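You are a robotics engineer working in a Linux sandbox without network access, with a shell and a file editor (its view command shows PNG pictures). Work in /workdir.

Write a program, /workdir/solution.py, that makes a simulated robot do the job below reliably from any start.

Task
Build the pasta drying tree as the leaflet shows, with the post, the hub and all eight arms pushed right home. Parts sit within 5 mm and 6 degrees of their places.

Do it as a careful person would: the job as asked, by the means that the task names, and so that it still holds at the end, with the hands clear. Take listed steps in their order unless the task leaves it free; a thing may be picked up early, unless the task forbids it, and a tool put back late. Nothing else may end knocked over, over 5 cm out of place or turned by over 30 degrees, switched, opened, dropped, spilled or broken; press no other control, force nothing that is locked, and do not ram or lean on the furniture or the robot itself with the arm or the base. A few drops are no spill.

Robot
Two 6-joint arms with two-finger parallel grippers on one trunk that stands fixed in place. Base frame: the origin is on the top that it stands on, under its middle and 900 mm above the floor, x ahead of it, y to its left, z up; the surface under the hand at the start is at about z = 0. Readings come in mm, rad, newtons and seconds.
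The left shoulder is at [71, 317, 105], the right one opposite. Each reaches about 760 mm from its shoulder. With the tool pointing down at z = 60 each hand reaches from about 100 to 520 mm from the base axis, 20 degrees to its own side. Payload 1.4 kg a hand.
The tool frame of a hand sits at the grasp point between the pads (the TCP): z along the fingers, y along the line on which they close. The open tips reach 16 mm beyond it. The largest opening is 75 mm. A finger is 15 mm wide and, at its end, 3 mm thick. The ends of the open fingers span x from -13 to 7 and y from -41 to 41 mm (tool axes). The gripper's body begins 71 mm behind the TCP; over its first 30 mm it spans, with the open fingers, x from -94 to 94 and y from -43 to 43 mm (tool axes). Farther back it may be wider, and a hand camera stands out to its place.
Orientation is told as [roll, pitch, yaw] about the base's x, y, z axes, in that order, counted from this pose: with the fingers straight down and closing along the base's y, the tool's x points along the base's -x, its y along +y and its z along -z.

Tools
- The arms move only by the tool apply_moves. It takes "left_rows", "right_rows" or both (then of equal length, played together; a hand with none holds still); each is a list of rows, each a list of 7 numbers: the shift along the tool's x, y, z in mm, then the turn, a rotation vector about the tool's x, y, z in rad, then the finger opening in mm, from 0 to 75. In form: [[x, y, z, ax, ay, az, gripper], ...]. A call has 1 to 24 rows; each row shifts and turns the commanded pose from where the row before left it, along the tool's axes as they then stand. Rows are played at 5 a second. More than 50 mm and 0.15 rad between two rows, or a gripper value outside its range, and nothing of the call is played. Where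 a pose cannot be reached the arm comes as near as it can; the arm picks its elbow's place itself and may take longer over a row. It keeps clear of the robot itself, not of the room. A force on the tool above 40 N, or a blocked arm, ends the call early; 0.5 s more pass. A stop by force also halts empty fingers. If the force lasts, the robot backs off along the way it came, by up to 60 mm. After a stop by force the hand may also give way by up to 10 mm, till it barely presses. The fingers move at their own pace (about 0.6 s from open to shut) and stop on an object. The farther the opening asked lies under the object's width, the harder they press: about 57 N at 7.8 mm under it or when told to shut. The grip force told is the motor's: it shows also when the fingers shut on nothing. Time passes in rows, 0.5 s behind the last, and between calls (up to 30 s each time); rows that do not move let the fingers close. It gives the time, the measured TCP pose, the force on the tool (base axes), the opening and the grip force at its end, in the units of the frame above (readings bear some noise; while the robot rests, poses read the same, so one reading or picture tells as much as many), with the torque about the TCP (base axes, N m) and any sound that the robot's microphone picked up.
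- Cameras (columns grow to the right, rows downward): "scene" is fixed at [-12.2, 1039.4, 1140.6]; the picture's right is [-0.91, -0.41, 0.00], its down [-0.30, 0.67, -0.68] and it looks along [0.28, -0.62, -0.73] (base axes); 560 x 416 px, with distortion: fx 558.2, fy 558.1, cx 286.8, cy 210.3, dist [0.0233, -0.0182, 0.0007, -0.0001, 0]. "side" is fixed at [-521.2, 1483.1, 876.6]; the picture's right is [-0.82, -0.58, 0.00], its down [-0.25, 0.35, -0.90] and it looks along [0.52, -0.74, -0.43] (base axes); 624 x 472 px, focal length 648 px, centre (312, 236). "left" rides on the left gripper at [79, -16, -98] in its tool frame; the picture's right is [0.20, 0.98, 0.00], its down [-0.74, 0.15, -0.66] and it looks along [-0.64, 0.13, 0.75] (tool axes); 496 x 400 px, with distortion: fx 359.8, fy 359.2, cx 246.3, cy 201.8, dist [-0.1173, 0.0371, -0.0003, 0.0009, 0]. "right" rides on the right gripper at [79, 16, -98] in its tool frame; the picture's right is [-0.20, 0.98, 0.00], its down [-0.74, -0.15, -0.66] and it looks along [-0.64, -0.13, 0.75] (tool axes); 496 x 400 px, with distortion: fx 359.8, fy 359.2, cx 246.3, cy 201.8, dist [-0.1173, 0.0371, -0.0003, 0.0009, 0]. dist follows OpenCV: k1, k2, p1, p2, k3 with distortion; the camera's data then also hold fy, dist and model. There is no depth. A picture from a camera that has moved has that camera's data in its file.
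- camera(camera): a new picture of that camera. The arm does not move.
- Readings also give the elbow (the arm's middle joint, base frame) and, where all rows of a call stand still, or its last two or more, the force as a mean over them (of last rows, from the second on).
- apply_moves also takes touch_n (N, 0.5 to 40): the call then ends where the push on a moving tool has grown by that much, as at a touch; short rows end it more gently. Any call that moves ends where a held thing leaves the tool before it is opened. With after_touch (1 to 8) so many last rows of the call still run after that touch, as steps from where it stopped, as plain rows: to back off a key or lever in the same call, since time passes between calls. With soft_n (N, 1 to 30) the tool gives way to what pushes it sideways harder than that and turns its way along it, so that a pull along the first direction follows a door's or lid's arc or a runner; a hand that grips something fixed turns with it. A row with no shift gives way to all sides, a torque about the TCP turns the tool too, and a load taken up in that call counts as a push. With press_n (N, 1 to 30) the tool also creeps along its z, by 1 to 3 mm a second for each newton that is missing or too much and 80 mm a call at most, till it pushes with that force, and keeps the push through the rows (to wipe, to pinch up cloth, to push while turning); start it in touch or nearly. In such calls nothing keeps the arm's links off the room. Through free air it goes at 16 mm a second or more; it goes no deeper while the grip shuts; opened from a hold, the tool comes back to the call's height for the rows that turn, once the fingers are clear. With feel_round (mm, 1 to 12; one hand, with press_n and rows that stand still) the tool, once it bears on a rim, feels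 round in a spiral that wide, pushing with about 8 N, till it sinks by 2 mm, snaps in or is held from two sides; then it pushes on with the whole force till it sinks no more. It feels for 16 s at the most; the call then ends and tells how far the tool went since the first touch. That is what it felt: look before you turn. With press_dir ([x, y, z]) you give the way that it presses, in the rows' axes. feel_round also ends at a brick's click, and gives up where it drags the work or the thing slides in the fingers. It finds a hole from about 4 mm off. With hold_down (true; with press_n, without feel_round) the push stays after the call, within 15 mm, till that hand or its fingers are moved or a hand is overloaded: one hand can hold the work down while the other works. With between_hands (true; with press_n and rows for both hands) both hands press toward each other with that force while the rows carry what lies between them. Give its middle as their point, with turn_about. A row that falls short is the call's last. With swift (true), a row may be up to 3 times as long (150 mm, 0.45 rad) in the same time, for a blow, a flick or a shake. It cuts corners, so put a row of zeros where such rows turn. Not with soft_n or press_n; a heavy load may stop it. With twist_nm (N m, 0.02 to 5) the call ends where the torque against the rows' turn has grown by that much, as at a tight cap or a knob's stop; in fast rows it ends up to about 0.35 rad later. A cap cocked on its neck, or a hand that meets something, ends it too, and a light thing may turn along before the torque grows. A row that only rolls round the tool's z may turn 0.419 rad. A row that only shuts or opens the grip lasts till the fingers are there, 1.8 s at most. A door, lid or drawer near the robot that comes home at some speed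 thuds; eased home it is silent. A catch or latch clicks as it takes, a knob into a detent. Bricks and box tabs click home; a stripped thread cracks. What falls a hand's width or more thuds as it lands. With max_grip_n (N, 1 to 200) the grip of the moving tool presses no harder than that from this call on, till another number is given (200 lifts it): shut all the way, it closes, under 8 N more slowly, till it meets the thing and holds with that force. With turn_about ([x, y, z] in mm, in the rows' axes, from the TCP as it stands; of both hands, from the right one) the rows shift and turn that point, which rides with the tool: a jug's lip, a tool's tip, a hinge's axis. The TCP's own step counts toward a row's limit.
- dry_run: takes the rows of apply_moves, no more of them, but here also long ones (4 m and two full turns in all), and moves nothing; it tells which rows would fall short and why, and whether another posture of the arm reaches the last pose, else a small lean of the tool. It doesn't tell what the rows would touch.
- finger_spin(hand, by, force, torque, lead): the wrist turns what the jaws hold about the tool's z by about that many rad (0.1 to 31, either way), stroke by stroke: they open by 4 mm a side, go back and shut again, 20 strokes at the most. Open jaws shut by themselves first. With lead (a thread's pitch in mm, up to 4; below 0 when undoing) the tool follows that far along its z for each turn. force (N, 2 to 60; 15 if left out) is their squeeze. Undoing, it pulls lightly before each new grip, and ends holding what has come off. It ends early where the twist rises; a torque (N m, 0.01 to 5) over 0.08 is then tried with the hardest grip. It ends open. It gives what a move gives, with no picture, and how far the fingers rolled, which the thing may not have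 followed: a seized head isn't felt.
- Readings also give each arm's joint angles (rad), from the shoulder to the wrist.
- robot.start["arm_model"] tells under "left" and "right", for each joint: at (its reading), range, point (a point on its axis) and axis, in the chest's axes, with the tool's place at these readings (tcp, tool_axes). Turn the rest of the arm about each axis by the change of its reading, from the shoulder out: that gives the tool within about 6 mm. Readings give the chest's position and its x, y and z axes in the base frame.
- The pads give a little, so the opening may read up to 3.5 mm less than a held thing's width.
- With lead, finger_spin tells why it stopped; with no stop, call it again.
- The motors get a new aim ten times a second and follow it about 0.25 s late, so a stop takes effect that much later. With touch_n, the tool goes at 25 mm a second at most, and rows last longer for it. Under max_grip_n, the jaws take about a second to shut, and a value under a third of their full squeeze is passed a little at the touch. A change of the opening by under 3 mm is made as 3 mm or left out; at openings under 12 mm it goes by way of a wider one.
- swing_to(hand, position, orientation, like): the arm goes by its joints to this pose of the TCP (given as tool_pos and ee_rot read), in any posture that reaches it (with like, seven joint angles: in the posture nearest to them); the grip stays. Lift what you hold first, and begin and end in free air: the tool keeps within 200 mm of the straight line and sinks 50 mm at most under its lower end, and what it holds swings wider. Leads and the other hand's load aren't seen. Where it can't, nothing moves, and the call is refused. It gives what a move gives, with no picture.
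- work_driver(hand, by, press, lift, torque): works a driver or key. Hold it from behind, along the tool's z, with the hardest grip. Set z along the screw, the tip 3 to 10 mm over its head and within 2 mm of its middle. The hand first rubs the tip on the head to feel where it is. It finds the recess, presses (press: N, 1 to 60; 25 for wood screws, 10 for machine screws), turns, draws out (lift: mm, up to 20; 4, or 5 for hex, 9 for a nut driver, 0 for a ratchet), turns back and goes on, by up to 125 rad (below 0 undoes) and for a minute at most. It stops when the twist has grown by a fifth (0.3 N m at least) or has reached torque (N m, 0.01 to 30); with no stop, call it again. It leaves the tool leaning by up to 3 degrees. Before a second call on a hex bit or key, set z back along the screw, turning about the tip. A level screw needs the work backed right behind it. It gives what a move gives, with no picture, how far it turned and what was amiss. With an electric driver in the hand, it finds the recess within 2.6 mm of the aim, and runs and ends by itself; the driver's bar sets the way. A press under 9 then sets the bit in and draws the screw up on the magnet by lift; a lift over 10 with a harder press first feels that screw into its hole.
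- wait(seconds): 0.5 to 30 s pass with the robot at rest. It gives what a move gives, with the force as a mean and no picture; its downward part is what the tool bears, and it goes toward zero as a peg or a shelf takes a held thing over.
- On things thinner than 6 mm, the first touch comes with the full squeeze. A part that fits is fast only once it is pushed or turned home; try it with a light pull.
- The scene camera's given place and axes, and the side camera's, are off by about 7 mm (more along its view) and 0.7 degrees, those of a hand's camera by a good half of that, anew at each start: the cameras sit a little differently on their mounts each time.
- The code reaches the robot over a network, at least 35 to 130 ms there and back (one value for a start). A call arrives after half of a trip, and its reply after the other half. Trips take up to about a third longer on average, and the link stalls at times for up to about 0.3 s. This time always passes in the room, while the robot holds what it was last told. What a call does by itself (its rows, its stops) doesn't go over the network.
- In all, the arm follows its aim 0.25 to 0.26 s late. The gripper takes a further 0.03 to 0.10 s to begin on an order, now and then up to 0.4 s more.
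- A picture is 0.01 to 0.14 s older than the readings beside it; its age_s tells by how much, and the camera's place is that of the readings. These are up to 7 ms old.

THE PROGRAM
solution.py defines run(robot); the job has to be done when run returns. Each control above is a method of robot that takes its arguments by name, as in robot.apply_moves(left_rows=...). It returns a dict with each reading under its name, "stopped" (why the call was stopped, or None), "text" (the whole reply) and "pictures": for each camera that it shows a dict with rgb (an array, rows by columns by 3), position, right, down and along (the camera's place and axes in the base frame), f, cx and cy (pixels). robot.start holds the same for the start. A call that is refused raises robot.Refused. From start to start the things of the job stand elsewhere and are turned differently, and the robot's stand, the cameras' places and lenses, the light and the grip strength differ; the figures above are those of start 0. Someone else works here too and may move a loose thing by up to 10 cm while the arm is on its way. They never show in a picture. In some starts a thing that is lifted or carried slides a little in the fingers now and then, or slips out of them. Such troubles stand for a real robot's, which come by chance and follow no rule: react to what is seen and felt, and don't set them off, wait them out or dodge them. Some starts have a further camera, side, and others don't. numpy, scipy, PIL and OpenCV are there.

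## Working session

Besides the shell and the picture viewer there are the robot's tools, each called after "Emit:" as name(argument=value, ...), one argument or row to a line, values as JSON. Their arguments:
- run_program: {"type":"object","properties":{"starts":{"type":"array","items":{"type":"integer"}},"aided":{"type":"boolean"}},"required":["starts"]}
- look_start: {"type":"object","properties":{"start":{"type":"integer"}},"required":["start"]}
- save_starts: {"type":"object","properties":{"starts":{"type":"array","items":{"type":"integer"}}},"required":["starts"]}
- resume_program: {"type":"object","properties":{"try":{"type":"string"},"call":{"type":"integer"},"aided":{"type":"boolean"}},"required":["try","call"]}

Start 0 reads:
time_s: 0.0
left_tool_pos: [168.6, 536.4, 130.8]
left_ee_rot: [0.009, 0.003, 0.005]
left_contact_force: [-0.7, -0.1, -0.7]
left_wrist_torque: [0.04, 0.01, 0.03]
left_gripper_width: 75.0
left_finger_force: 0.1
left_joint angles: [-0.993, 0.03, 0.0, 1.773, 1.332, 1.58, -0.988]
left_elbow: [75.1, 323.0, 369.0]
right_tool_pos: [399.4, -297.4, 130.9]
right_ee_rot: [0.005, -0.007, -0.005]
right_contact_force: [-0.4, -0.6, 0.2]
right_wrist_torque: [0.04, -0.02, 0.01]
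right_gripper_width: 75.0
right_finger_force: 0.0
right_joint angles: [0.003, 0.435, 0.0, 1.269, 1.431, 1.566, 0.009]
right_elbow: [191.2, -299.2, 344.8]
chest position: [0.0, -0.2, 104.9]
chest axes: [[1.0, 0.0, 0.0], [0.0, 1.0, 0.0], [0.0, 0.0, 1.0]]
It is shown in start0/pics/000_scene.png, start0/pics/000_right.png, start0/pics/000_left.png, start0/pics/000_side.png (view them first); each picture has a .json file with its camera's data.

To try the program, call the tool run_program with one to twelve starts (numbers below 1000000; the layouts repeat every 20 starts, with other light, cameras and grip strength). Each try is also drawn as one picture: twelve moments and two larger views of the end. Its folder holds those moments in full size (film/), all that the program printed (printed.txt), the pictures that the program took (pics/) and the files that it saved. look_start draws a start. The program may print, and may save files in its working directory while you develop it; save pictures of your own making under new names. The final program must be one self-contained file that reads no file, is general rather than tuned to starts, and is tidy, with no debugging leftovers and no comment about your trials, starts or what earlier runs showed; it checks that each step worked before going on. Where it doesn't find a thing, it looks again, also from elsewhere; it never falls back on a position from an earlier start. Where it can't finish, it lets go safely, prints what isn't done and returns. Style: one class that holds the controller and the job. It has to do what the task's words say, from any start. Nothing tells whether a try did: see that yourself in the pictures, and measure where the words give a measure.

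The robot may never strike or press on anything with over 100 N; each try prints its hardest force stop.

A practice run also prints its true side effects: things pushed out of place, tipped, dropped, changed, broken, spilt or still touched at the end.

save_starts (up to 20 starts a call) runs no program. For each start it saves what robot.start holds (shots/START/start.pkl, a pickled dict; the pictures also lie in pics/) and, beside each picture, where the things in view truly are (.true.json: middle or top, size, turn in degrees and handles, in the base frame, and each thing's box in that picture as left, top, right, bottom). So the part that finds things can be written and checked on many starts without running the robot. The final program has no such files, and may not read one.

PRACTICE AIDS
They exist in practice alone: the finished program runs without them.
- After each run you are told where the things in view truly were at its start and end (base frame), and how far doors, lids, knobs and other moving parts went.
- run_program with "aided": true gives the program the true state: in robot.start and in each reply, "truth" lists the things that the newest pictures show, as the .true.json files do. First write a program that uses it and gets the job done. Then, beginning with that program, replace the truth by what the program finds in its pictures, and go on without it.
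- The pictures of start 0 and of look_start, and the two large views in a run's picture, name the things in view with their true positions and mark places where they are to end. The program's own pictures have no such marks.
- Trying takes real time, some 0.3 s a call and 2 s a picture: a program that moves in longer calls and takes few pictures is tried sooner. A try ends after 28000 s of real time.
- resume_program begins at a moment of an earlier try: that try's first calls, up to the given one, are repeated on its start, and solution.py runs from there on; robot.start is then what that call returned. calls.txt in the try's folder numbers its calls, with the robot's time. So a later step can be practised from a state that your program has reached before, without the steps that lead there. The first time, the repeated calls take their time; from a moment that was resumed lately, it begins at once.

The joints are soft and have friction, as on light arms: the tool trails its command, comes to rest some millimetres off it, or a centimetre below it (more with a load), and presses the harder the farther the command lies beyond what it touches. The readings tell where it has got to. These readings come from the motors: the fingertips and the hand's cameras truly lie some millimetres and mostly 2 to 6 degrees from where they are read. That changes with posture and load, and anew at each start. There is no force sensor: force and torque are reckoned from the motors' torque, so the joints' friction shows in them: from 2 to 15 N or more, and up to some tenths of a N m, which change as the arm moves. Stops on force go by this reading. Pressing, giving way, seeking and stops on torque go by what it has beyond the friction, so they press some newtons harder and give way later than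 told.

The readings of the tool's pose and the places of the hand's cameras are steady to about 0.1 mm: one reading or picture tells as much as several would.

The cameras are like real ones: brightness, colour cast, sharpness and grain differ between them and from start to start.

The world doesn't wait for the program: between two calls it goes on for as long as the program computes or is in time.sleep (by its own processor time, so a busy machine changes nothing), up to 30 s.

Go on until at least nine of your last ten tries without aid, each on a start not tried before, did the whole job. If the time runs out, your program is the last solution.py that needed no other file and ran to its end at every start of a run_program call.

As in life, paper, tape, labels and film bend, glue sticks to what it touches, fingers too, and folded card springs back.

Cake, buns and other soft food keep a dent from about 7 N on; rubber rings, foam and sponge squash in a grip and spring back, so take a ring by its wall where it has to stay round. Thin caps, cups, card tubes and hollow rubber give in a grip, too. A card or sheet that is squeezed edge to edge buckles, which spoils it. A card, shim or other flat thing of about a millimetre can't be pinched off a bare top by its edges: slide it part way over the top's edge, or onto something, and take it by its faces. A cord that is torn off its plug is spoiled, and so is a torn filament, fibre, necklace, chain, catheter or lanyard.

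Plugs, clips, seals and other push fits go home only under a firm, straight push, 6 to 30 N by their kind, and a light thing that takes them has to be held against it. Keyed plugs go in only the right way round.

```bash
cd /workdir; ls -laR . | head -50; cat start0/pics/*.json; nproc; free -g; python3 -c "import cv2, scipy, numpy; print(cv2.__version__, scipy.__version__, numpy.__version__)"; pip list 2>/dev/null
```

```text
.:
total 16
drwxr-xr-x  4 agent agent 4096 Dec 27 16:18 .
drwxr-xr-x 22 root  root  4096 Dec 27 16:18 ..
drwxr-xr-x  2 agent agent 4096 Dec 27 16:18 pics
drwxr-xr-x  3 agent agent 4096 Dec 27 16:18 start0

./pics:
total 8
drwxr-xr-x 2 agent agent 4096 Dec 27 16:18 .
drwxr-xr-x 4 agent agent 4096 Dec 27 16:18 ..

./start0:
total 12
drwxr-xr-x 3 agent agent 4096 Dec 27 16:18 .
drwxr-xr-x 4 agent agent 4096 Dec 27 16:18 ..
drwxr-xr-x 2 agent agent 4096 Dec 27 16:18 pics

./start0/pics:
total 1380
drwxr-xr-x 2 agent agent   4096 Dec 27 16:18 .
drwxr-xr-x 3 agent agent   4096 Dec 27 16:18 ..
-rw-r--r-- 1 agent agent    273 Jan  1  1970 000_left.json
-rw-r--r-- 1 agent agent 250255 Jan  1  1970 000_left.png
-rw-r--r-- 1 agent agent    273 Jan  1  1970 000_right.json
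-rw-r--r-- 1 agent agent 242778 Jan  1  1970 000_right.png
-rw-r--r-- 1 agent agent    277 Jan  1  1970 000_scene.json
-rw-r--r-- 1 agent agent 398417 Jan  1  1970 000_scene.png
-rw-r--r-- 1 agent agent    198 Jan  1  1970 000_side.json
-rw-r--r-- 1 agent agent 484499 Jan  1  1970 000_side.png
{"position": [90.5, 519.0, 228.7], "right": [-0.2079, 0.9781, 0.0117], "down": [0.7413, 0.1497, 0.6542], "along": [0.6381, 0.1447, -0.7562], "f": 359.8, "cx": 246.3, "cy": 201.8, "fy": 359.2, "dist": [-0.1173, 0.0371, -0.0003, 0.0009, 0], "model": "radial", "age_s": 0.045}{"position": [320.5, -281.3, 228.3], "right": [0.208, 0.9781, 0.007], "down": [0.734, -0.1608, 0.6598], "along": [0.6465, -0.1321, -0.7513], "f": 359.8, "cx": 246.3, "cy": 201.8, "fy": 359.2, "dist": [-0.1173, 0.0371, -0.0003, 0.0009, 0], "model": "radial", "age_s": 0.023}{"position": [-12.2, 1039.4, 1140.6], "right": [-0.9116, -0.4112, 0.0], "down": [-0.3005, 0.6662, -0.6826], "along": [0.2807, -0.6222, -0.7308], "f": 558.2, "cx": 286.8, "cy": 210.3, "fy": 558.1, "dist": [0.0233, -0.0182, 0.0007, -0.0001, 0], "model": "radial", "age_s": 0.091}{"position": [-521.2, 1483.1, 876.6], "right": [-0.8173, -0.5762, 0.0], "down": [-0.2493, 0.3536, -0.9016], "along": [0.5195, -0.7368, -0.4326], "f": 648.4, "cx": 312.0, "cy": 236.0, "age_s": 0.059}2
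               total        used        free      shared  buff/cache   available
Mem:               3           0           3           0           0           3
Swap:              0           0           0
4.12.0 1.16.1 2.3.5
```

View /workdir/start0/pics/000_scene.png

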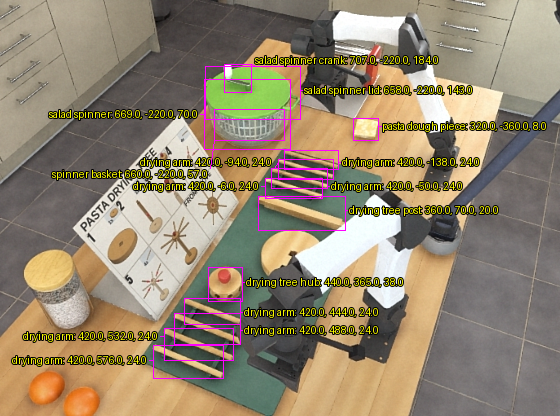

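View /workdir/start0/pics/000_right.png

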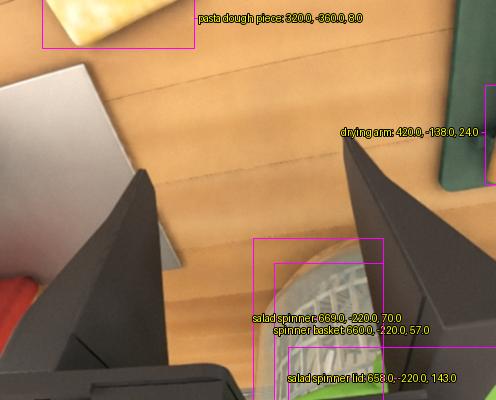

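View /workdir/start0/pics/000_left.png

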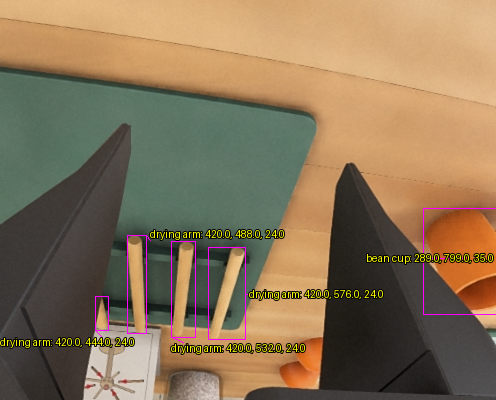

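View /workdir/start0/pics/000_side.png

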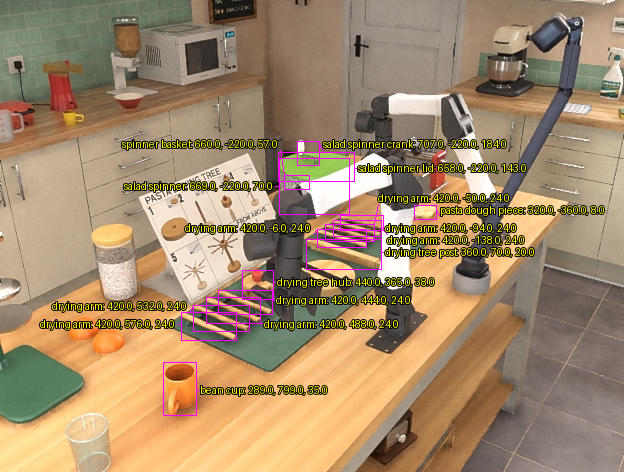

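Emit:
save_starts(
  starts=[0,1,2,3,4,5,6,7,8,9,10,11,12,13,14,15,16,17,18,19],
)

```text
shots/0: start.pkl, pics/000_scene.true.json, pics/000_right.true.json, pics/000_left.true.json, pics/000_side.true.json
shots/1: start.pkl, pics/000_scene.true.json, pics/000_right.true.json, pics/000_left.true.json, pics/000_side.true.json
shots/2: start.pkl, pics/000_scene.true.json, pics/000_right.true.json, pics/000_left.true.json, pics/000_side.true.json
shots/3: start.pkl, pics/000_scene.true.json, pics/000_right.true.json, pics/000_left.true.json, pics/000_side.true.json
shots/4: start.pkl, pics/000_scene.true.json, pics/000_right.true.json, pics/000_left.true.json, pics/000_side.true.json
shots/5: start.pkl, pics/000_scene.true.json, pics/000_right.true.json, pics/000_left.true.json, pics/000_side.true.json
shots/6: start.pkl, pics/000_scene.true.json, pics/000_right.true.json, pics/000_left.true.json, pics/000_side.true.json
shots/7: start.pkl, pics/000_scene.true.json, pics/000_right.true.json, pics/000_left.true.json, pics/000_side.true.json
shots/8: start.pkl, pics/000_scene.true.json, pics/000_right.true.json, pics/000_left.true.json, pics/000_side.true.json
shots/9: start.pkl, pics/000_scene.true.json, pics/000_right.true.json, pics/000_left.true.json, pics/000_side.true.json
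shots/10: start.pkl, pics/000_scene.true.json, pics/000_right.true.json, pics/000_left.true.json, pics/000_side.true.json
shots/11: start.pkl, pics/000_scene.true.json, pics/000_right.true.json, pics/000_left.true.json, pics/000_side.true.json
shots/12: start.pkl, pics/000_scene.true.json, pics/000_right.true.json, pics/000_left.true.json, pics/000_side.true.json
shots/13: start.pkl, pics/000_scene.true.json, pics/000_right.true.json, pics/000_left.true.json, pics/000_side.true.json
shots/14: start.pkl, pics/000_scene.true.json, pics/000_right.true.json, pics/000_left.true.json, pics/000_side.true.json
shots/15: start.pkl, pics/000_scene.true.json, pics/000_right.true.json, pics/000_left.true.json, pics/000_side.true.json
shots/16: start.pkl, pics/000_scene.true.json, pics/000_right.true.json, pics/000_left.true.json, pics/000_side.true.json
shots/17: start.pkl, pics/000_scene.true.json, pics/000_right.true.json, pics/000_left.true.json, pics/000_side.true.json
shots/18: start.pkl, pics/000_scene.true.json, pics/000_right.true.json, pics/000_left.true.json, pics/000_side.true.json
shots/19: start.pkl, pics/000_scene.true.json, pics/000_right.true.json, pics/000_left.true.json, pics/000_side.true.json
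```

```bash
cd /workdir; ls -R shots/0 shots/1; python3 -c "
import pickle, json
s=pickle.load(open('shots/0/start.pkl','rb'))
for k,v in s.items():
    if k=='pictures':
        for c,p in v.items(): print(c,{a:(b if a!='rgb' else b.shape) for a,b in p.items()})
    else: print(k,':',v)
print(open('shots/0/pics/000_scene.true.json').read())
"
```

```text
shots/0:
pics
start.pkl

shots/0/pics:
000_left.json
000_left.png
000_left.true.json
000_right.json
000_right.png
000_right.true.json
000_scene.json
000_scene.png
000_scene.true.json
000_side.json
000_side.png
000_side.true.json

shots/1:
pics
start.pkl

shots/1/pics:
000_left.json
000_left.png
000_left.true.json
000_right.json
000_right.png
000_right.true.json
000_scene.json
000_scene.png
000_scene.true.json
000_side.json
000_side.png
000_side.true.json
stopped : None
text : time_s: 0.0
left_tool_pos: [168.6, 536.4, 130.8]
left_ee_rot: [0.009, 0.003, 0.005]
left_contact_force: [-0.7, -0.1, -0.7]
left_wrist_torque: [0.04, 0.01, 0.03]
left_gripper_width: 75.0
left_finger_force: 0.1
left_joint angles: [-0.993, 0.03, 0.0, 1.773, 1.332, 1.58, -0.988]
left_elbow: [75.1, 323.0, 369.0]
right_tool_pos: [399.4, -297.4, 130.9]
right_ee_rot: [0.005, -0.007, -0.005]
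right_contact_force: [-0.4, -0.6, 0.2]
right_wrist_torque: [0.04, -0.02, 0.01]
right_gripper_width: 75.0
right_finger_force: 0.0
right_joint angles: [0.003, 0.435, 0.0, 1.269, 1.431, 1.566, 0.009]
right_elbow: [191.2, -299.2, 344.8]
chest position: [0.0, -0.2, 104.9]
chest axes: [[1.0, 0.0, 0.0], [0.0, 1.0, 0.0], [0.0, 0.0, 1.0]]
time_s : 0.0
left_tool_pos : [168.6, 536.4, 130.8]
left_ee_rot : [0.009, 0.003, 0.005]
left_contact_force : [-0.7, -0.1, -0.7]
left_wrist_torque : [0.04, 0.01, 0.03]
left_gripper_width : 75.0
left_finger_force : 0.1
left_joint angles : [-0.993, 0.03, 0.0, 1.773, 1.332, 1.58, -0.988]
left_elbow : [75.1, 323.0, 369.0]
right_tool_pos : [399.4, -297.4, 130.9]
right_ee_rot : [0.005, -0.007, -0.005]
right_contact_force : [-0.4, -0.6, 0.2]
right_wrist_torque : [0.04, -0.02, 0.01]
right_gripper_width : 75.0
right_finger_force : 0.0
right_joint angles : [0.003, 0.435, 0.0, 1.269, 1.431, 1.566, 0.009]
right_elbow : [191.2, -299.2, 344.8]
chest position : [0.0, -0.2, 104.9]
chest axes : [[1.0, 0.0, 0.0], [0.0, 1.0, 0.0], [0.0, 0.0, 1.0]]
scene {'position': array([ -12.2, 1039.4, 1140.6]), 'right': array([-0.9116, -0.4112,  0.    ]), 'down': array([-0.3005,  0.6662, -0.6826]), 'along': array([ 0.2807, -0.6222, -0.7308]), 'f': 558.2, 'cx': 286.8, 'cy': 210.3, 'fy': 558.1, 'dist': array([ 0.0233, -0.0182,  0.0007, -0.0001,  0.    ]), 'model': 'radial', 'age_s': 0.091, 'rgb': (416, 560, 3)}
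right {'position': array([ 320.5, -281.3,  228.3]), 'right': array([0.208 , 0.9781, 0.007 ]), 'down': array([ 0.734 , -0.1608,  0.6598]), 'along': array([ 0.6465, -0.1321, -0.7513]), 'f': 359.8, 'cx': 246.3, 'cy': 201.8, 'fy': 359.2, 'dist': array([-0.1173,  0.0371, -0.0003,  0.0009,  0.    ]), 'model': 'radial', 'age_s': 0.023, 'rgb': (400, 496, 3)}
left {'position': array([ 90.5, 519. , 228.7]), 'right': array([-0.2079,  0.9781,  0.0117]), 'down': array([0.7413, 0.1497, 0.6542]), 'along': array([ 0.6381,  0.1447, -0.7562]), 'f': 359.8, 'cx': 246.3, 'cy': 201.8, 'fy': 359.2, 'dist': array([-0.1173,  0.0371, -0.0003,  0.0009,  0.    ]), 'model': 'radial', 'age_s': 0.045, 'rgb': (400, 496, 3)}
side {'position': array([-521.2, 1483.1,  876.6]), 'right': array([-0.8173, -0.5762,  0.    ]), 'down': array([-0.2493,  0.3536, -0.9016]), 'along': array([ 0.5195, -0.7368, -0.4326]), 'f': 648.4, 'cx': 312.0, 'cy': 236.0, 'age_s': 0.059, 'rgb': (472, 624, 3)}
arm_model : {'left': {'at': [-0.99309, 0.03037, 0.0, 1.77325, 1.33256, 1.57935, -0.98716], 'range': [[-2.58309, 3.01942], [-1.53589, 2.05949], [0.0, 0.0], [0.03491, 3.05433], [-1.53589, 1.53589], [0.03491, 3.10669], [-2.05949, 2.05949]], 'point': [[60.0, 300.0, -40.9], [70.9, 316.7, 0.0], [70.9, 316.7, 0.0], [75.3, 323.5, 263.9], [213.1, 534.8, 265.8], [234.8, 568.2, 192.0], [213.1, 535.4, 156.5]], 'axis': [[0.0, 0.0, -1.0], [-0.8377, 0.5461, 0.0], [0.0, 0.0, 0.0], [-0.8377, 0.5461, 0.0], [-0.8377, 0.5461, 0.0], [0.5461, 0.8377, 0.0055], [0.0041, -0.0093, 0.9999]], 'slides': [False, False, False, False, False, False, False], 'tcp': [168.6, 536.4, 25.7], 'tool_axes': [[-1.0, -0.0059, 0.0041], [-0.0059, 0.9999, 0.0093], [-0.0041, 0.0093, -0.9999]]}, 'right': {'at': [0.00401, 0.43441, 0.0, 1.26903, 1.431, 1.56626, 0.00838], 'range':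 [[-2.58309, 3.01942], [-1.53589, 2.05949], [0.0, 0.0], [0.03491, 3.05433], [-1.53589, 1.53589], [0.03491, 3.10669], [-2.05949, 2.05949]], 'point': [[60.0, -300.0, -40.9], [80.0, -299.9, 0.0], [80.0, -299.9, 0.0], [191.1, -299.4, 239.5], [441.9, -298.4, 266.6], [481.9, -298.3, 192.9], [442.7, -298.3, 157.3]], 'axis': [[0.0, 0.0, 1.0], [-0.004, 1.0, 0.0], [0.0, 0.0, 0.0], [-0.004, 1.0, 0.0], [-0.004, 1.0, 0.0], [-1.0, -0.004, -0.0071], [0.0071, 0.0046, -1.0]], 'slides': [False, False, False, False, False, False, False], 'tcp': [399.6, -297.5, 26.0], 'tool_axes': [[-1.0, 0.0044, -0.0071], [0.0044, 1.0, 0.0046], [0.0071, 0.0046, -1.0]]}}
{"time_s": 0.0, "things": [{"name": "drying tree post", "centre": [360.0, 70.0, 20.0], "size": [24.0, 24.0, 260.0], "yaw": -90.0, "tilt": 90, "foot_top_z": [8.0, 32.0], "box": [258, 196, 345, 230]}, {"name": "drying tree hub", "centre": [440.0, 365.0, 38.0], "size": [78.0, 78.0, 60.0], "yaw": -90.0, "tilt": 0, "foot_top_z": [8.0, 68.0], "box": [208, 267, 242, 301]}, {"name": "drying arm", "centre": [420.0, 444.0, 24.0], "size": [12.0, 12.0, 170.0], "yaw": -90.0, "tilt": 90, "foot_top_z": [17.0, 31.0], "box": [184, 298, 240, 324]}, {"name": "drying arm", "centre": [420.0, 488.0, 24.0], "size": [12.0, 12.0, 170.0], "yaw": -90.0, "tilt": 90, "foot_top_z": [17.0, 31.0], "box": [174, 313, 240, 344]}, {"name": "drying arm", "centre": [420.0, 532.0, 24.0], "size": [12.0, 12.0, 170.0], "yaw": -90.0, "tilt": 90, "foot_top_z": [17.0, 31.0], "box": [164, 328, 233, 360]}, {"name": "drying arm", "centre": [420.0, 576.0, 24.0], "size": [12.0, 12.0, 170.0], "yaw": -90.0, "tilt": 90, "foot_top_z": [17.0, 31.0], "box": [153, 345, 223, 378]}, {"name": "drying arm", "centre": [420.0, -6.0, 24.0], "size": [12.0, 12.0, 170.0], "yaw": -90.0, "tilt": 90, "foot_top_z":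 [17.0, 31.0], "box": [265, 178, 322, 198]}, {"name": "drying arm", "centre": [420.0, -50.0, 24.0], "size": [12.0, 12.0, 170.0], "yaw": -90.0, "tilt": 90, "foot_top_z": [17.0, 31.0], "box": [271, 168, 327, 188]}, {"name": "drying arm", "centre": [420.0, -94.0, 24.0], "size": [12.0, 12.0, 170.0], "yaw": -90.0, "tilt": 90, "foot_top_z": [17.0, 31.0], "box": [278, 159, 333, 179]}, {"name": "drying arm", "centre": [420.0, -138.0, 24.0], "size": [12.0, 12.0, 170.0], "yaw": -90.0, "tilt": 90, "foot_top_z": [17.0, 31.0], "box": [284, 150, 338, 169]}, {"name": "pasta dough piece", "centre": [320.0, -360.0, 8.0], "size": [85.0, 70.0, 16.0], "yaw": 100.0, "tilt": 0, "foot_top_z": [0.0, 16.0], "box": [353, 118, 378, 140]}, {"name": "salad spinner lid", "centre": [658.0, -220.0, 143.0], "handles": [[506.0, -220.0, 143.0]], "moves": "turns", "axis": [0.0, 1.0, 0.0], "pivot": [798.0, -220.0, 142.0], "now": -0.0, "shut_open": [0.0, 100.0], "box": [205, 66, 300, 119]}, {"name": "spinner basket", "centre": [660.0, -220.0, 57.0], "moves": "turns", "axis": [0.0, 0.0, 1.0], "pivot": [660.0, -220.0, 20.0], "now": 0.0, "shut_open": [0.0, 360.0], "box": [214, 109, 284, 140]}, {"name": "salad spinner", "centre": [669.0, -220.0, 70.0], "size": [256.0, 273.0, 140.0], "yaw": -90.0, "tilt": 0, "foot_top_z": [0.0, 140.0], "box": [204, 79, 290, 149]}, {"name": "bean cup", "centre": [289.0, 799.0, 35.0], "size": [109.0, 64.0, 70.0], "yaw": 120.0, "tilt": 0, "foot_top_z": [0.0, 70.0]}, {"name": "salad spinner crank", "centre": [707.0, -220.0, 184.0], "handles": [[725.0, -220.0, 197.0]], "moves": "turns", "axis": [0.0, 0.0, -1.0], "pivot": [660.0, -220.0, 149.0], "now": 0.0, "shut_open": [0.0, 360.0], "box": [224, 64, 251, 92]}]}
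```

```bash
cd /workdir; mkdir -p tmp; python3 -c "
import pickle, json, cv2, numpy as np
ims=[]
for i in range(20):
    s=pickle.load(open(f'shots/{i}/start.pkl','rb'))
    p=s['pictures']
    print(i, list(p), p['scene']['rgb'].shape, p['scene']['position'], p['scene']['f'], s['left_tool_pos'], s['right_tool_pos'], s['chest position'], p['left']['rgb'].shape, p['left']['f'])
    im=cv2.resize(p['scene']['rgb'][:,:,::-1],(560,416)).copy()
    cv2.putText(im,str(i),(5,25),0,1,(0,0,255),2)
    ims.append(im)
    seen={}
    for c in p:
        for t in json.load(open(f'shots/{i}/pics/000_{c}.true.json'))['things']:
            if 'drying' in t['name']: seen[(t['name'],tuple(t['centre']))]=t
    for k,t in sorted(seen.items()): print('    ',t['name'],t['centre'],t['size'],t['yaw'],t['tilt'])
for j in range(0,20,6):
    b=ims[j:j+6]
    while len(b)<6: b.append(ims[0]*0)
    cv2.imwrite(f'tmp/m{j}.png',np.vstack([np.hstack(b[:3]),np.hstack(b[3:])]))
s=pickle.load(open(f'shots/0/start.pkl','rb'))
im=s['pictures']['scene']['rgb'][:,:,::-1]
cv2.imwrite('tmp/z.png',cv2.resize(im[110:400,60:360],None,fx=4,fy=4,interpolation=cv2.INTER_CUBIC))
"
```

```text
0 ['scene', 'right', 'left', 'side'] (416, 560, 3) [ -12.2 1039.4 1140.6] 558.2 [168.6, 536.4, 130.8] [399.4, -297.4, 130.9] [0.0, -0.2, 104.9] (400, 496, 3) 359.8
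     drying arm [420.0, -138.0, 24.0] [12.0, 12.0, 170.0] -90.0 90
     drying arm [420.0, -94.0, 24.0] [12.0, 12.0, 170.0] -90.0 90
     drying arm [420.0, -50.0, 24.0] [12.0, 12.0, 170.0] -90.0 90
     drying arm [420.0, -6.0, 24.0] [12.0, 12.0, 170.0] -90.0 90
     drying arm [420.0, 444.0, 24.0] [12.0, 12.0, 170.0] -90.0 90
     drying arm [420.0, 488.0, 24.0] [12.0, 12.0, 170.0] -90.0 90
     drying arm [420.0, 532.0, 24.0] [12.0, 12.0, 170.0] -90.0 90
     drying arm [420.0, 576.0, 24.0] [12.0, 12.0, 170.0] -90.0 90
     drying tree hub [440.0, 365.0, 38.0] [78.0, 78.0, 60.0] -90.0 0
     drying tree post [360.0, 70.0, 20.0] [24.0, 24.0, 260.0] -90.0 90
1 ['scene', 'right', 'left', 'side'] (416, 560, 3) [-120.   465.4 1081.7] 454.8 [397.1, 297.0, 132.7] [399.0, -297.5, 130.9] [0.2, -0.2, 105.3] (400, 496, 3) 359.8
     drying arm [420.0, -188.0, 24.0] [12.0, 12.0, 170.0] -90.0 90
     drying arm [420.0, -144.0, 24.0] [12.0, 12.0, 170.0] -90.0 90
     drying arm [420.0, -100.0, 24.0] [12.0, 12.0, 170.0] -90.0 90
     drying arm [420.0, -56.0, 24.0] [12.0, 12.0, 170.0] -90.0 90
     drying arm [420.0, 394.0, 24.0] [12.0, 12.0, 170.0] -90.0 90
     drying arm [420.0, 438.0, 24.0] [12.0, 12.0, 170.0] -90.0 90
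     drying arm [420.0, 482.0, 24.0] [12.0, 12.0, 170.0] -90.0 90
     drying arm [420.0, 526.0, 24.0] [12.0, 12.0, 170.0] -90.0 90
     drying tree foot [325.0, 170.0, 21.0] [160.0, 160.0, 26.0] -90.0 0
     drying tree hub [485.0, 276.0, 38.0] [78.0, 78.0, 60.0] 10.0 0
     drying tree leaflet [640.0, 250.0, 133.0] [420.0, 193.0, 265.0] -90.0 0
     drying tree post [360.0, 20.0, 20.0] [24.0, 24.0, 260.0] -90.0 90
2 ['scene', 'right', 'left', 'side'] (416, 560, 3) [116.3 894.8 773.5] 445.1 [168.2, 536.1, 131.9] [398.7, -298.0, 130.8] [0.2, -0.0, 105.0] (400, 496, 3) 359.8
     drying arm [420.0, -138.0, 24.0] [12.0, 12.0, 170.0] -90.0 90
     drying arm [420.0, -94.0, 24.0] [12.0, 12.0, 170.0] -90.0 90
     drying arm [420.0, -50.0, 24.0] [12.0, 12.0, 170.0] -90.0 90
     drying arm [420.0, -6.0, 24.0] [12.0, 12.0, 170.0] -90.0 90
     drying arm [420.0, 444.0, 24.0] [12.0, 12.0, 170.0] -90.0 90
     drying arm [420.0, 488.0, 24.0] [12.0, 12.0, 170.0] -90.0 90
     drying arm [420.0, 532.0, 24.0] [12.0, 12.0, 170.0] -90.0 90
     drying arm [420.0, 576.0, 24.0] [12.0, 12.0, 170.0] -90.0 90
     drying tree hub [440.0, 365.0, 38.0] [78.0, 78.0, 60.0] -90.0 0
     drying tree post [360.0, 70.0, 20.0] [24.0, 24.0, 260.0] -90.0 90
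3 ['scene', 'right', 'left', 'side'] (416, 560, 3) [-248.   911.2 1221.1] 558.2 [158.9, 539.5, 125.7] [399.2, -297.2, 130.7] [0.1, -0.2, 105.0] (400, 496, 3) 359.8
     drying arm [420.0, -88.0, 24.0] [12.0, 12.0, 170.0] -90.0 90
     drying arm [420.0, -44.0, 24.0] [12.0, 12.0, 170.0] -90.0 90
     drying arm [420.0, 0.0, 24.0] [12.0, 12.0, 170.0] -90.0 90
     drying arm [420.0, 44.0, 24.0] [12.0, 12.0, 170.0] -90.0 90
     drying arm [420.0, 494.0, 24.0] [12.0, 12.0, 170.0] -90.0 90
     drying arm [420.0, 538.0, 24.0] [12.0, 12.0, 170.0] -90.0 90
     drying arm [420.0, 582.0, 24.0] [12.0, 12.0, 170.0] -90.0 90
     drying arm [420.0, 626.0, 24.0] [12.0, 12.0, 170.0] -90.0 90
     drying tree hub [387.0, 424.0, 38.0] [78.0, 78.0, 60.0] -157.0 0
     drying tree post [360.0, 120.0, 20.0] [24.0, 24.0, 260.0] -90.0 90
4 ['scene', 'right', 'left', 'side'] (416, 560, 3) [-162.2  425.3 1138.8] 459.3 [200.5, 621.5, 114.2] [398.5, -298.1, 130.8] [0.0, 0.0, 105.1] (400, 496, 3) 359.8
     drying arm [420.0, -138.0, 24.0] [12.0, 12.0, 170.0] -90.0 90
     drying arm [420.0, -94.0, 24.0] [12.0, 12.0, 170.0] -90.0 90
     drying arm [420.0, -50.0, 24.0] [12.0, 12.0, 170.0] -90.0 90
     drying arm [420.0, -6.0, 24.0] [12.0, 12.0, 170.0] -90.0 90
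     drying arm [420.0, 444.0, 24.0] [12.0, 12.0, 170.0] -90.0 90
     drying arm [420.0, 488.0, 24.0] [12.0, 12.0, 170.0] -90.0 90
     drying arm [420.0, 532.0, 24.0] [12.0, 12.0, 170.0] -90.0 90
     drying arm [420.0, 576.0, 24.0] [12.0, 12.0, 170.0] -90.0 90
     drying tree hub [468.0, 355.0, 38.0] [78.0, 78.0, 60.0] 105.0 0
     drying tree post [360.0, 70.0, 20.0] [24.0, 24.0, 260.0] -90.0 90
5 ['scene', 'right', 'left', 'side'] (416, 560, 3) [136.3 913.1 795.7] 421.7 [201.0, 621.3, 118.5] [399.2, -297.5, 130.8] [-0.1, -0.0, 105.0] (400, 496, 3) 359.8
     drying arm [420.0, -138.0, 24.0] [12.0, 12.0, 170.0] -90.0 90
     drying arm [420.0, -94.0, 24.0] [12.0, 12.0, 170.0] -90.0 90
     drying arm [420.0, -50.0, 24.0] [12.0, 12.0, 170.0] -90.0 90
     drying arm [420.0, -6.0, 24.0] [12.0, 12.0, 170.0] -90.0 90
     drying arm [420.0, 444.0, 24.0] [12.0, 12.0, 170.0] -90.0 90
     drying arm [420.0, 488.0, 24.0] [12.0, 12.0, 170.0] -90.0 90
     drying arm [420.0, 532.0, 24.0] [12.0, 12.0, 170.0] -90.0 90
     drying arm [420.0, 576.0, 24.0] [12.0, 12.0, 170.0] -90.0 90
     drying tree hub [473.0, 323.0, 38.0] [78.0, 78.0, 60.0] 41.0 0
     drying tree post [360.0, 70.0, 20.0] [24.0, 24.0, 260.0] -90.0 90
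6 ['scene', 'right', 'left', 'side'] (416, 560, 3) [-159.6  464.4 1061.7] 479.9 [398.3, 297.4, 132.0] [398.6, -297.6, 131.1] [0.1, 0.0, 105.0] (400, 496, 3) 359.8
     drying arm [420.0, -188.0, 24.0] [12.0, 12.0, 170.0] -90.0 90
     drying arm [420.0, -144.0, 24.0] [12.0, 12.0, 170.0] -90.0 90
     drying arm [420.0, -100.0, 24.0] [12.0, 12.0, 170.0] -90.0 90
     drying arm [420.0, -56.0, 24.0] [12.0, 12.0, 170.0] -90.0 90
     drying arm [420.0, 394.0, 24.0] [12.0, 12.0, 170.0] -90.0 90
     drying arm [420.0, 438.0, 24.0] [12.0, 12.0, 170.0] -90.0 90
     drying arm [420.0, 482.0, 24.0] [12.0, 12.0, 170.0] -90.0 90
     drying arm [420.0, 526.0, 24.0] [12.0, 12.0, 170.0] -90.0 90
     drying tree foot [325.0, 170.0, 21.0] [160.0, 160.0, 26.0] -90.0 0
     drying tree hub [440.0, 315.0, 38.0] [78.0, 78.0, 60.0] -90.0 0
     drying tree leaflet [640.0, 250.0, 133.0] [420.0, 193.0, 265.0] -90.0 0
     drying tree post [360.0, 20.0, 20.0] [24.0, 24.0, 260.0] -90.0 90
7 ['scene', 'right', 'left', 'side'] (416, 560, 3) [ -83.2  595.5 1039.8] 407.8 [168.0, 535.8, 132.5] [397.8, -297.9, 131.1] [-0.1, -0.0, 105.2] (400, 496, 3) 359.8
     drying arm [420.0, -138.0, 24.0] [12.0, 12.0, 170.0] -90.0 90
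     drying arm [420.0, -94.0, 24.0] [12.0, 12.0, 170.0] -90.0 90
     drying arm [420.0, -50.0, 24.0] [12.0, 12.0, 170.0] -90.0 90
     drying arm [420.0, -6.0, 24.0] [12.0, 12.0, 170.0] -90.0 90
     drying arm [420.0, 444.0, 24.0] [12.0, 12.0, 170.0] -90.0 90
     drying arm [420.0, 488.0, 24.0] [12.0, 12.0, 170.0] -90.0 90
     drying arm [420.0, 532.0, 24.0] [12.0, 12.0, 170.0] -90.0 90
     drying arm [420.0, 576.0, 24.0] [12.0, 12.0, 170.0] -90.0 90
     drying tree hub [474.0, 349.0, 38.0] [78.0, 78.0, 60.0] -21.0 0
     drying tree post [360.0, 70.0, 20.0] [24.0, 24.0, 260.0] -90.0 90
8 ['scene', 'right', 'left', 'side'] (416, 560, 3) [-514.3 -981.3 1086.6] 558.2 [158.4, 539.6, 132.6] [399.2, -297.3, 130.8] [-0.0, 0.1, 105.0] (400, 496, 3) 359.8
     drying arm [370.0, -88.0, 24.0] [12.0, 12.0, 170.0] -90.0 90
     drying arm [370.0, -44.0, 24.0] [12.0, 12.0, 170.0] -90.0 90
     drying arm [370.0, 0.0, 24.0] [12.0, 12.0, 170.0] -90.0 90
     drying arm [370.0, 44.0, 24.0] [12.0, 12.0, 170.0] -90.0 90
     drying arm [370.0, 494.0, 24.0] [12.0, 12.0, 170.0] -90.0 90
     drying arm [370.0, 538.0, 24.0] [12.0, 12.0, 170.0] -90.0 90
     drying arm [370.0, 582.0, 24.0] [12.0, 12.0, 170.0] -90.0 90
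     drying arm [370.0, 626.0, 24.0] [12.0, 12.0, 170.0] -90.0 90
     drying tree hub [404.0, 416.0, 38.0] [78.0, 78.0, 60.0] 28.0 0
     drying tree post [310.0, 120.0, 20.0] [24.0, 24.0, 260.0] -90.0 90
9 ['scene', 'right', 'left', 'side'] (416, 560, 3) [ 52.6 883.  863.3] 392.6 [159.1, 539.1, 132.5] [398.8, -297.2, 130.9] [0.1, -0.1, 105.0] (400, 496, 3) 359.8
     drying arm [370.0, -88.0, 24.0] [12.0, 12.0, 170.0] -90.0 90
     drying arm [370.0, -44.0, 24.0] [12.0, 12.0, 170.0] -90.0 90
     drying arm [370.0, 0.0, 24.0] [12.0, 12.0, 170.0] -90.0 90
     drying arm [370.0, 44.0, 24.0] [12.0, 12.0, 170.0] -90.0 90
     drying arm [370.0, 494.0, 24.0] [12.0, 12.0, 170.0] -90.0 90
     drying arm [370.0, 538.0, 24.0] [12.0, 12.0, 170.0] -90.0 90
     drying arm [370.0, 582.0, 24.0] [12.0, 12.0, 170.0] -90.0 90
     drying arm [370.0, 626.0, 24.0] [12.0, 12.0, 170.0] -90.0 90
     drying tree foot [275.0, 270.0, 21.0] [160.0, 160.0, 26.0] -90.0 0
     drying tree hub [390.0, 415.0, 38.0] [78.0, 78.0, 60.0] -90.0 0
     drying tree post [310.0, 120.0, 20.0] [24.0, 24.0, 260.0] -90.0 90
10 ['scene', 'right', 'left', 'side'] (416, 560, 3) [ -36.7  499.4 1095.3] 407.8 [398.9, 297.6, 129.5] [399.9, -297.2, 130.5] [-0.1, -0.1, 104.9] (400, 496, 3) 359.8
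     drying arm [420.0, -188.0, 24.0] [12.0, 12.0, 170.0] -90.0 90
     drying arm [420.0, -144.0, 24.0] [12.0, 12.0, 170.0] -90.0 90
     drying arm [420.0, -100.0, 24.0] [12.0, 12.0, 170.0] -90.0 90
     drying arm [420.0, -56.0, 24.0] [12.0, 12.0, 170.0] -90.0 90
     drying arm [420.0, 394.0, 24.0] [12.0, 12.0, 170.0] -90.0 90
     drying arm [420.0, 438.0, 24.0] [12.0, 12.0, 170.0] -90.0 90
     drying arm [420.0, 482.0, 24.0] [12.0, 12.0, 170.0] -90.0 90
     drying arm [420.0, 526.0, 24.0] [12.0, 12.0, 170.0] -90.0 90
     drying tree foot [325.0, 170.0, 21.0] [160.0, 160.0, 26.0] -90.0 0
     drying tree hub [464.0, 318.0, 38.0] [78.0, 78.0, 60.0] -102.0 0
     drying tree leaflet [640.0, 250.0, 133.0] [420.0, 193.0, 265.0] -90.0 0
     drying tree post [360.0, 20.0, 20.0] [24.0, 24.0, 260.0] -90.0 90
11 ['scene', 'right', 'left', 'side'] (416, 560, 3) [ -30.9  484.4 1140.4] 484.7 [168.7, 536.1, 131.9] [398.5, -297.4, 131.1] [-0.0, -0.1, 104.8] (400, 496, 3) 359.8
     drying arm [420.0, -138.0, 24.0] [12.0, 12.0, 170.0] -90.0 90
     drying arm [420.0, -94.0, 24.0] [12.0, 12.0, 170.0] -90.0 90
     drying arm [420.0, -50.0, 24.0] [12.0, 12.0, 170.0] -90.0 90
     drying arm [420.0, -6.0, 24.0] [12.0, 12.0, 170.0] -90.0 90
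     drying arm [420.0, 444.0, 24.0] [12.0, 12.0, 170.0] -90.0 90
     drying arm [420.0, 488.0, 24.0] [12.0, 12.0, 170.0] -90.0 90
     drying arm [420.0, 532.0, 24.0] [12.0, 12.0, 170.0] -90.0 90
     drying arm [420.0, 576.0, 24.0] [12.0, 12.0, 170.0] -90.0 90
     drying tree hub [428.0, 371.0, 38.0] [78.0, 78.0, 60.0] -80.0 0
     drying tree post [360.0, 70.0, 20.0] [24.0, 24.0, 260.0] -90.0 90
12 ['scene', 'right', 'left', 'side'] (416, 560, 3) [1045.9  493.6  878.6] 383.0 [186.3, 624.5, 103.5] [398.7, -297.5, 131.0] [0.0, 0.1, 104.9] (400, 496, 3) 359.8
     drying arm [370.0, -88.0, 24.0] [12.0, 12.0, 170.0] -90.0 90
     drying arm [370.0, -44.0, 24.0] [12.0, 12.0, 170.0] -90.0 90
     drying arm [370.0, 0.0, 24.0] [12.0, 12.0, 170.0] -90.0 90
     drying arm [370.0, 44.0, 24.0] [12.0, 12.0, 170.0] -90.0 90
     drying arm [370.0, 494.0, 24.0] [12.0, 12.0, 170.0] -90.0 90
     drying arm [370.0, 538.0, 24.0] [12.0, 12.0, 170.0] -90.0 90
     drying arm [370.0, 582.0, 24.0] [12.0, 12.0, 170.0] -90.0 90
     drying arm [370.0, 626.0, 24.0] [12.0, 12.0, 170.0] -90.0 90
     drying tree hub [390.0, 415.0, 38.0] [78.0, 78.0, 60.0] -90.0 0
     drying tree post [310.0, 120.0, 20.0] [24.0, 24.0, 260.0] -90.0 90
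13 ['scene', 'right', 'left', 'side'] (416, 560, 3) [-36.9 773.9 881.9] 451.5 [168.6, 536.0, 132.1] [398.3, -297.8, 131.3] [0.2, -0.2, 104.9] (400, 496, 3) 359.8
     drying arm [420.0, -138.0, 24.0] [12.0, 12.0, 170.0] -90.0 90
     drying arm [420.0, -94.0, 24.0] [12.0, 12.0, 170.0] -90.0 90
     drying arm [420.0, -50.0, 24.0] [12.0, 12.0, 170.0] -90.0 90
     drying arm [420.0, -6.0, 24.0] [12.0, 12.0, 170.0] -90.0 90
     drying arm [420.0, 444.0, 24.0] [12.0, 12.0, 170.0] -90.0 90
     drying arm [420.0, 488.0, 24.0] [12.0, 12.0, 170.0] -90.0 90
     drying arm [420.0, 532.0, 24.0] [12.0, 12.0, 170.0] -90.0 90
     drying arm [420.0, 576.0, 24.0] [12.0, 12.0, 170.0] -90.0 90
     drying tree hub [463.0, 324.0, 38.0] [78.0, 78.0, 60.0] 91.0 0
     drying tree post [360.0, 70.0, 20.0] [24.0, 24.0, 260.0] -90.0 90
14 ['scene', 'right', 'left', 'side'] (416, 560, 3) [ -63.9  593.1 1088.5] 410.6 [158.8, 539.5, 132.1] [399.3, -297.4, 131.2] [-0.0, 0.1, 105.0] (400, 496, 3) 359.8
     drying arm [420.0, -88.0, 24.0] [12.0, 12.0, 170.0] -90.0 90
     drying arm [420.0, -44.0, 24.0] [12.0, 12.0, 170.0] -90.0 90
     drying arm [420.0, 0.0, 24.0] [12.0, 12.0, 170.0] -90.0 90
     drying arm [420.0, 44.0, 24.0] [12.0, 12.0, 170.0] -90.0 90
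     drying arm [420.0, 494.0, 24.0] [12.0, 12.0, 170.0] -90.0 90
     drying arm [420.0, 538.0, 24.0] [12.0, 12.0, 170.0] -90.0 90
     drying arm [420.0, 582.0, 24.0] [12.0, 12.0, 170.0] -90.0 90
     drying arm [420.0, 626.0, 24.0] [12.0, 12.0, 170.0] -90.0 90
     drying tree foot [325.0, 270.0, 21.0] [160.0, 160.0, 26.0] -90.0 0
     drying tree hub [468.0, 430.0, 38.0] [78.0, 78.0, 60.0] -171.0 0
     drying tree post [360.0, 120.0, 20.0] [24.0, 24.0, 260.0] -90.0 90
15 ['scene', 'right', 'left', 'side'] (416, 560, 3) [ -41.7  538.6 1100.9] 390.8 [169.1, 536.0, 131.7] [398.4, -297.3, 131.2] [0.0, 0.0, 105.1] (400, 496, 3) 359.8
     drying arm [420.0, -138.0, 24.0] [12.0, 12.0, 170.0] -90.0 90
     drying arm [420.0, -94.0, 24.0] [12.0, 12.0, 170.0] -90.0 90
     drying arm [420.0, -50.0, 24.0] [12.0, 12.0, 170.0] -90.0 90
     drying arm [420.0, -6.0, 24.0] [12.0, 12.0, 170.0] -90.0 90
     drying arm [420.0, 444.0, 24.0] [12.0, 12.0, 170.0] -90.0 90
     drying arm [420.0, 488.0, 24.0] [12.0, 12.0, 170.0] -90.0 90
     drying arm [420.0, 532.0, 24.0] [12.0, 12.0, 170.0] -90.0 90
     drying arm [420.0, 576.0, 24.0] [12.0, 12.0, 170.0] -90.0 90
     drying tree hub [440.0, 365.0, 38.0] [78.0, 78.0, 60.0] -90.0 0
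     drying tree post [360.0, 70.0, 20.0] [24.0, 24.0, 260.0] -90.0 90
16 ['scene', 'right', 'left', 'side'] (416, 560, 3) [102.4 900.  839.1] 424.8 [186.7, 625.6, 105.3] [399.2, -297.0, 131.0] [-0.0, 0.1, 105.1] (400, 496, 3) 359.8
     drying arm [420.0, -88.0, 24.0] [12.0, 12.0, 170.0] -90.0 90
     drying arm [420.0, -44.0, 24.0] [12.0, 12.0, 170.0] -90.0 90
     drying arm [420.0, 0.0, 24.0] [12.0, 12.0, 170.0] -90.0 90
     drying arm [420.0, 44.0, 24.0] [12.0, 12.0, 170.0] -90.0 90
     drying arm [420.0, 494.0, 24.0] [12.0, 12.0, 170.0] -90.0 90
     drying arm [420.0, 538.0, 24.0] [12.0, 12.0, 170.0] -90.0 90
     drying arm [420.0, 582.0, 24.0] [12.0, 12.0, 170.0] -90.0 90
     drying arm [420.0, 626.0, 24.0] [12.0, 12.0, 170.0] -90.0 90
     drying tree hub [464.0, 416.0, 38.0] [78.0, 78.0, 60.0] 160.0 0
     drying tree post [360.0, 120.0, 20.0] [24.0, 24.0, 260.0] -90.0 90
17 ['scene', 'right', 'left', 'side'] (416, 560, 3) [  70.   581.4 1134.6] 369.9 [201.3, 621.3, 116.7] [399.3, -297.0, 131.0] [-0.1, -0.1, 104.9] (400, 496, 3) 359.8
     drying arm [420.0, -138.0, 24.0] [12.0, 12.0, 170.0] -90.0 90
     drying arm [420.0, -94.0, 24.0] [12.0, 12.0, 170.0] -90.0 90
     drying arm [420.0, -50.0, 24.0] [12.0, 12.0, 170.0] -90.0 90
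     drying arm [420.0, -6.0, 24.0] [12.0, 12.0, 170.0] -90.0 90
     drying arm [420.0, 444.0, 24.0] [12.0, 12.0, 170.0] -90.0 90
     drying arm [420.0, 488.0, 24.0] [12.0, 12.0, 170.0] -90.0 90
     drying arm [420.0, 532.0, 24.0] [12.0, 12.0, 170.0] -90.0 90
     drying arm [420.0, 576.0, 24.0] [12.0, 12.0, 170.0] -90.0 90
     drying tree hub [489.0, 337.0, 38.0] [78.0, 78.0, 60.0] 93.0 0
     drying tree post [360.0, 70.0, 20.0] [24.0, 24.0, 260.0] -90.0 90
18 ['scene', 'right', 'left', 'side'] (416, 560, 3) [-41.5 829.2 872.9] 474.1 [159.1, 539.3, 133.8] [397.8, -297.7, 132.0] [0.0, -0.0, 104.9] (400, 496, 3) 359.8
     drying arm [420.0, -88.0, 24.0] [12.0, 12.0, 170.0] -90.0 90
     drying arm [420.0, -44.0, 24.0] [12.0, 12.0, 170.0] -90.0 90
     drying arm [420.0, 0.0, 24.0] [12.0, 12.0, 170.0] -90.0 90
     drying arm [420.0, 44.0, 24.0] [12.0, 12.0, 170.0] -90.0 90
     drying arm [420.0, 494.0, 24.0] [12.0, 12.0, 170.0] -90.0 90
     drying arm [420.0, 538.0, 24.0] [12.0, 12.0, 170.0] -90.0 90
     drying arm [420.0, 582.0, 24.0] [12.0, 12.0, 170.0] -90.0 90
     drying arm [420.0, 626.0, 24.0] [12.0, 12.0, 170.0] -90.0 90
     drying tree foot [325.0, 270.0, 21.0] [160.0, 160.0, 26.0] -90.0 0
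     drying tree hub [482.0, 429.0, 38.0] [78.0, 78.0, 60.0] -12.0 0
     drying tree post [360.0, 120.0, 20.0] [24.0, 24.0, 260.0] -90.0 90
19 ['scene', 'right', 'left', 'side'] (416, 560, 3) [ -45.9  584.8 1094. ] 415.3 [200.6, 621.7, 118.7] [397.6, -297.8, 131.3] [0.1, 0.0, 105.0] (400, 496, 3) 359.8
     drying arm [420.0, -138.0, 24.0] [12.0, 12.0, 170.0] -90.0 90
     drying arm [420.0, -94.0, 24.0] [12.0, 12.0, 170.0] -90.0 90
     drying arm [420.0, -50.0, 24.0] [12.0, 12.0, 170.0] -90.0 90
     drying arm [420.0, -6.0, 24.0] [12.0, 12.0, 170.0] -90.0 90
     drying arm [420.0, 444.0, 24.0] [12.0, 12.0, 170.0] -90.0 90
     drying arm [420.0, 488.0, 24.0] [12.0, 12.0, 170.0] -90.0 90
     drying arm [420.0, 532.0, 24.0] [12.0, 12.0, 170.0] -90.0 90
     drying arm [420.0, 576.0, 24.0] [12.0, 12.0, 170.0] -90.0 90
     drying tree hub [416.0, 371.0, 38.0] [78.0, 78.0, 60.0] -34.0 0
     drying tree post [360.0, 70.0, 20.0] [24.0, 24.0, 260.0] -90.0 90
```

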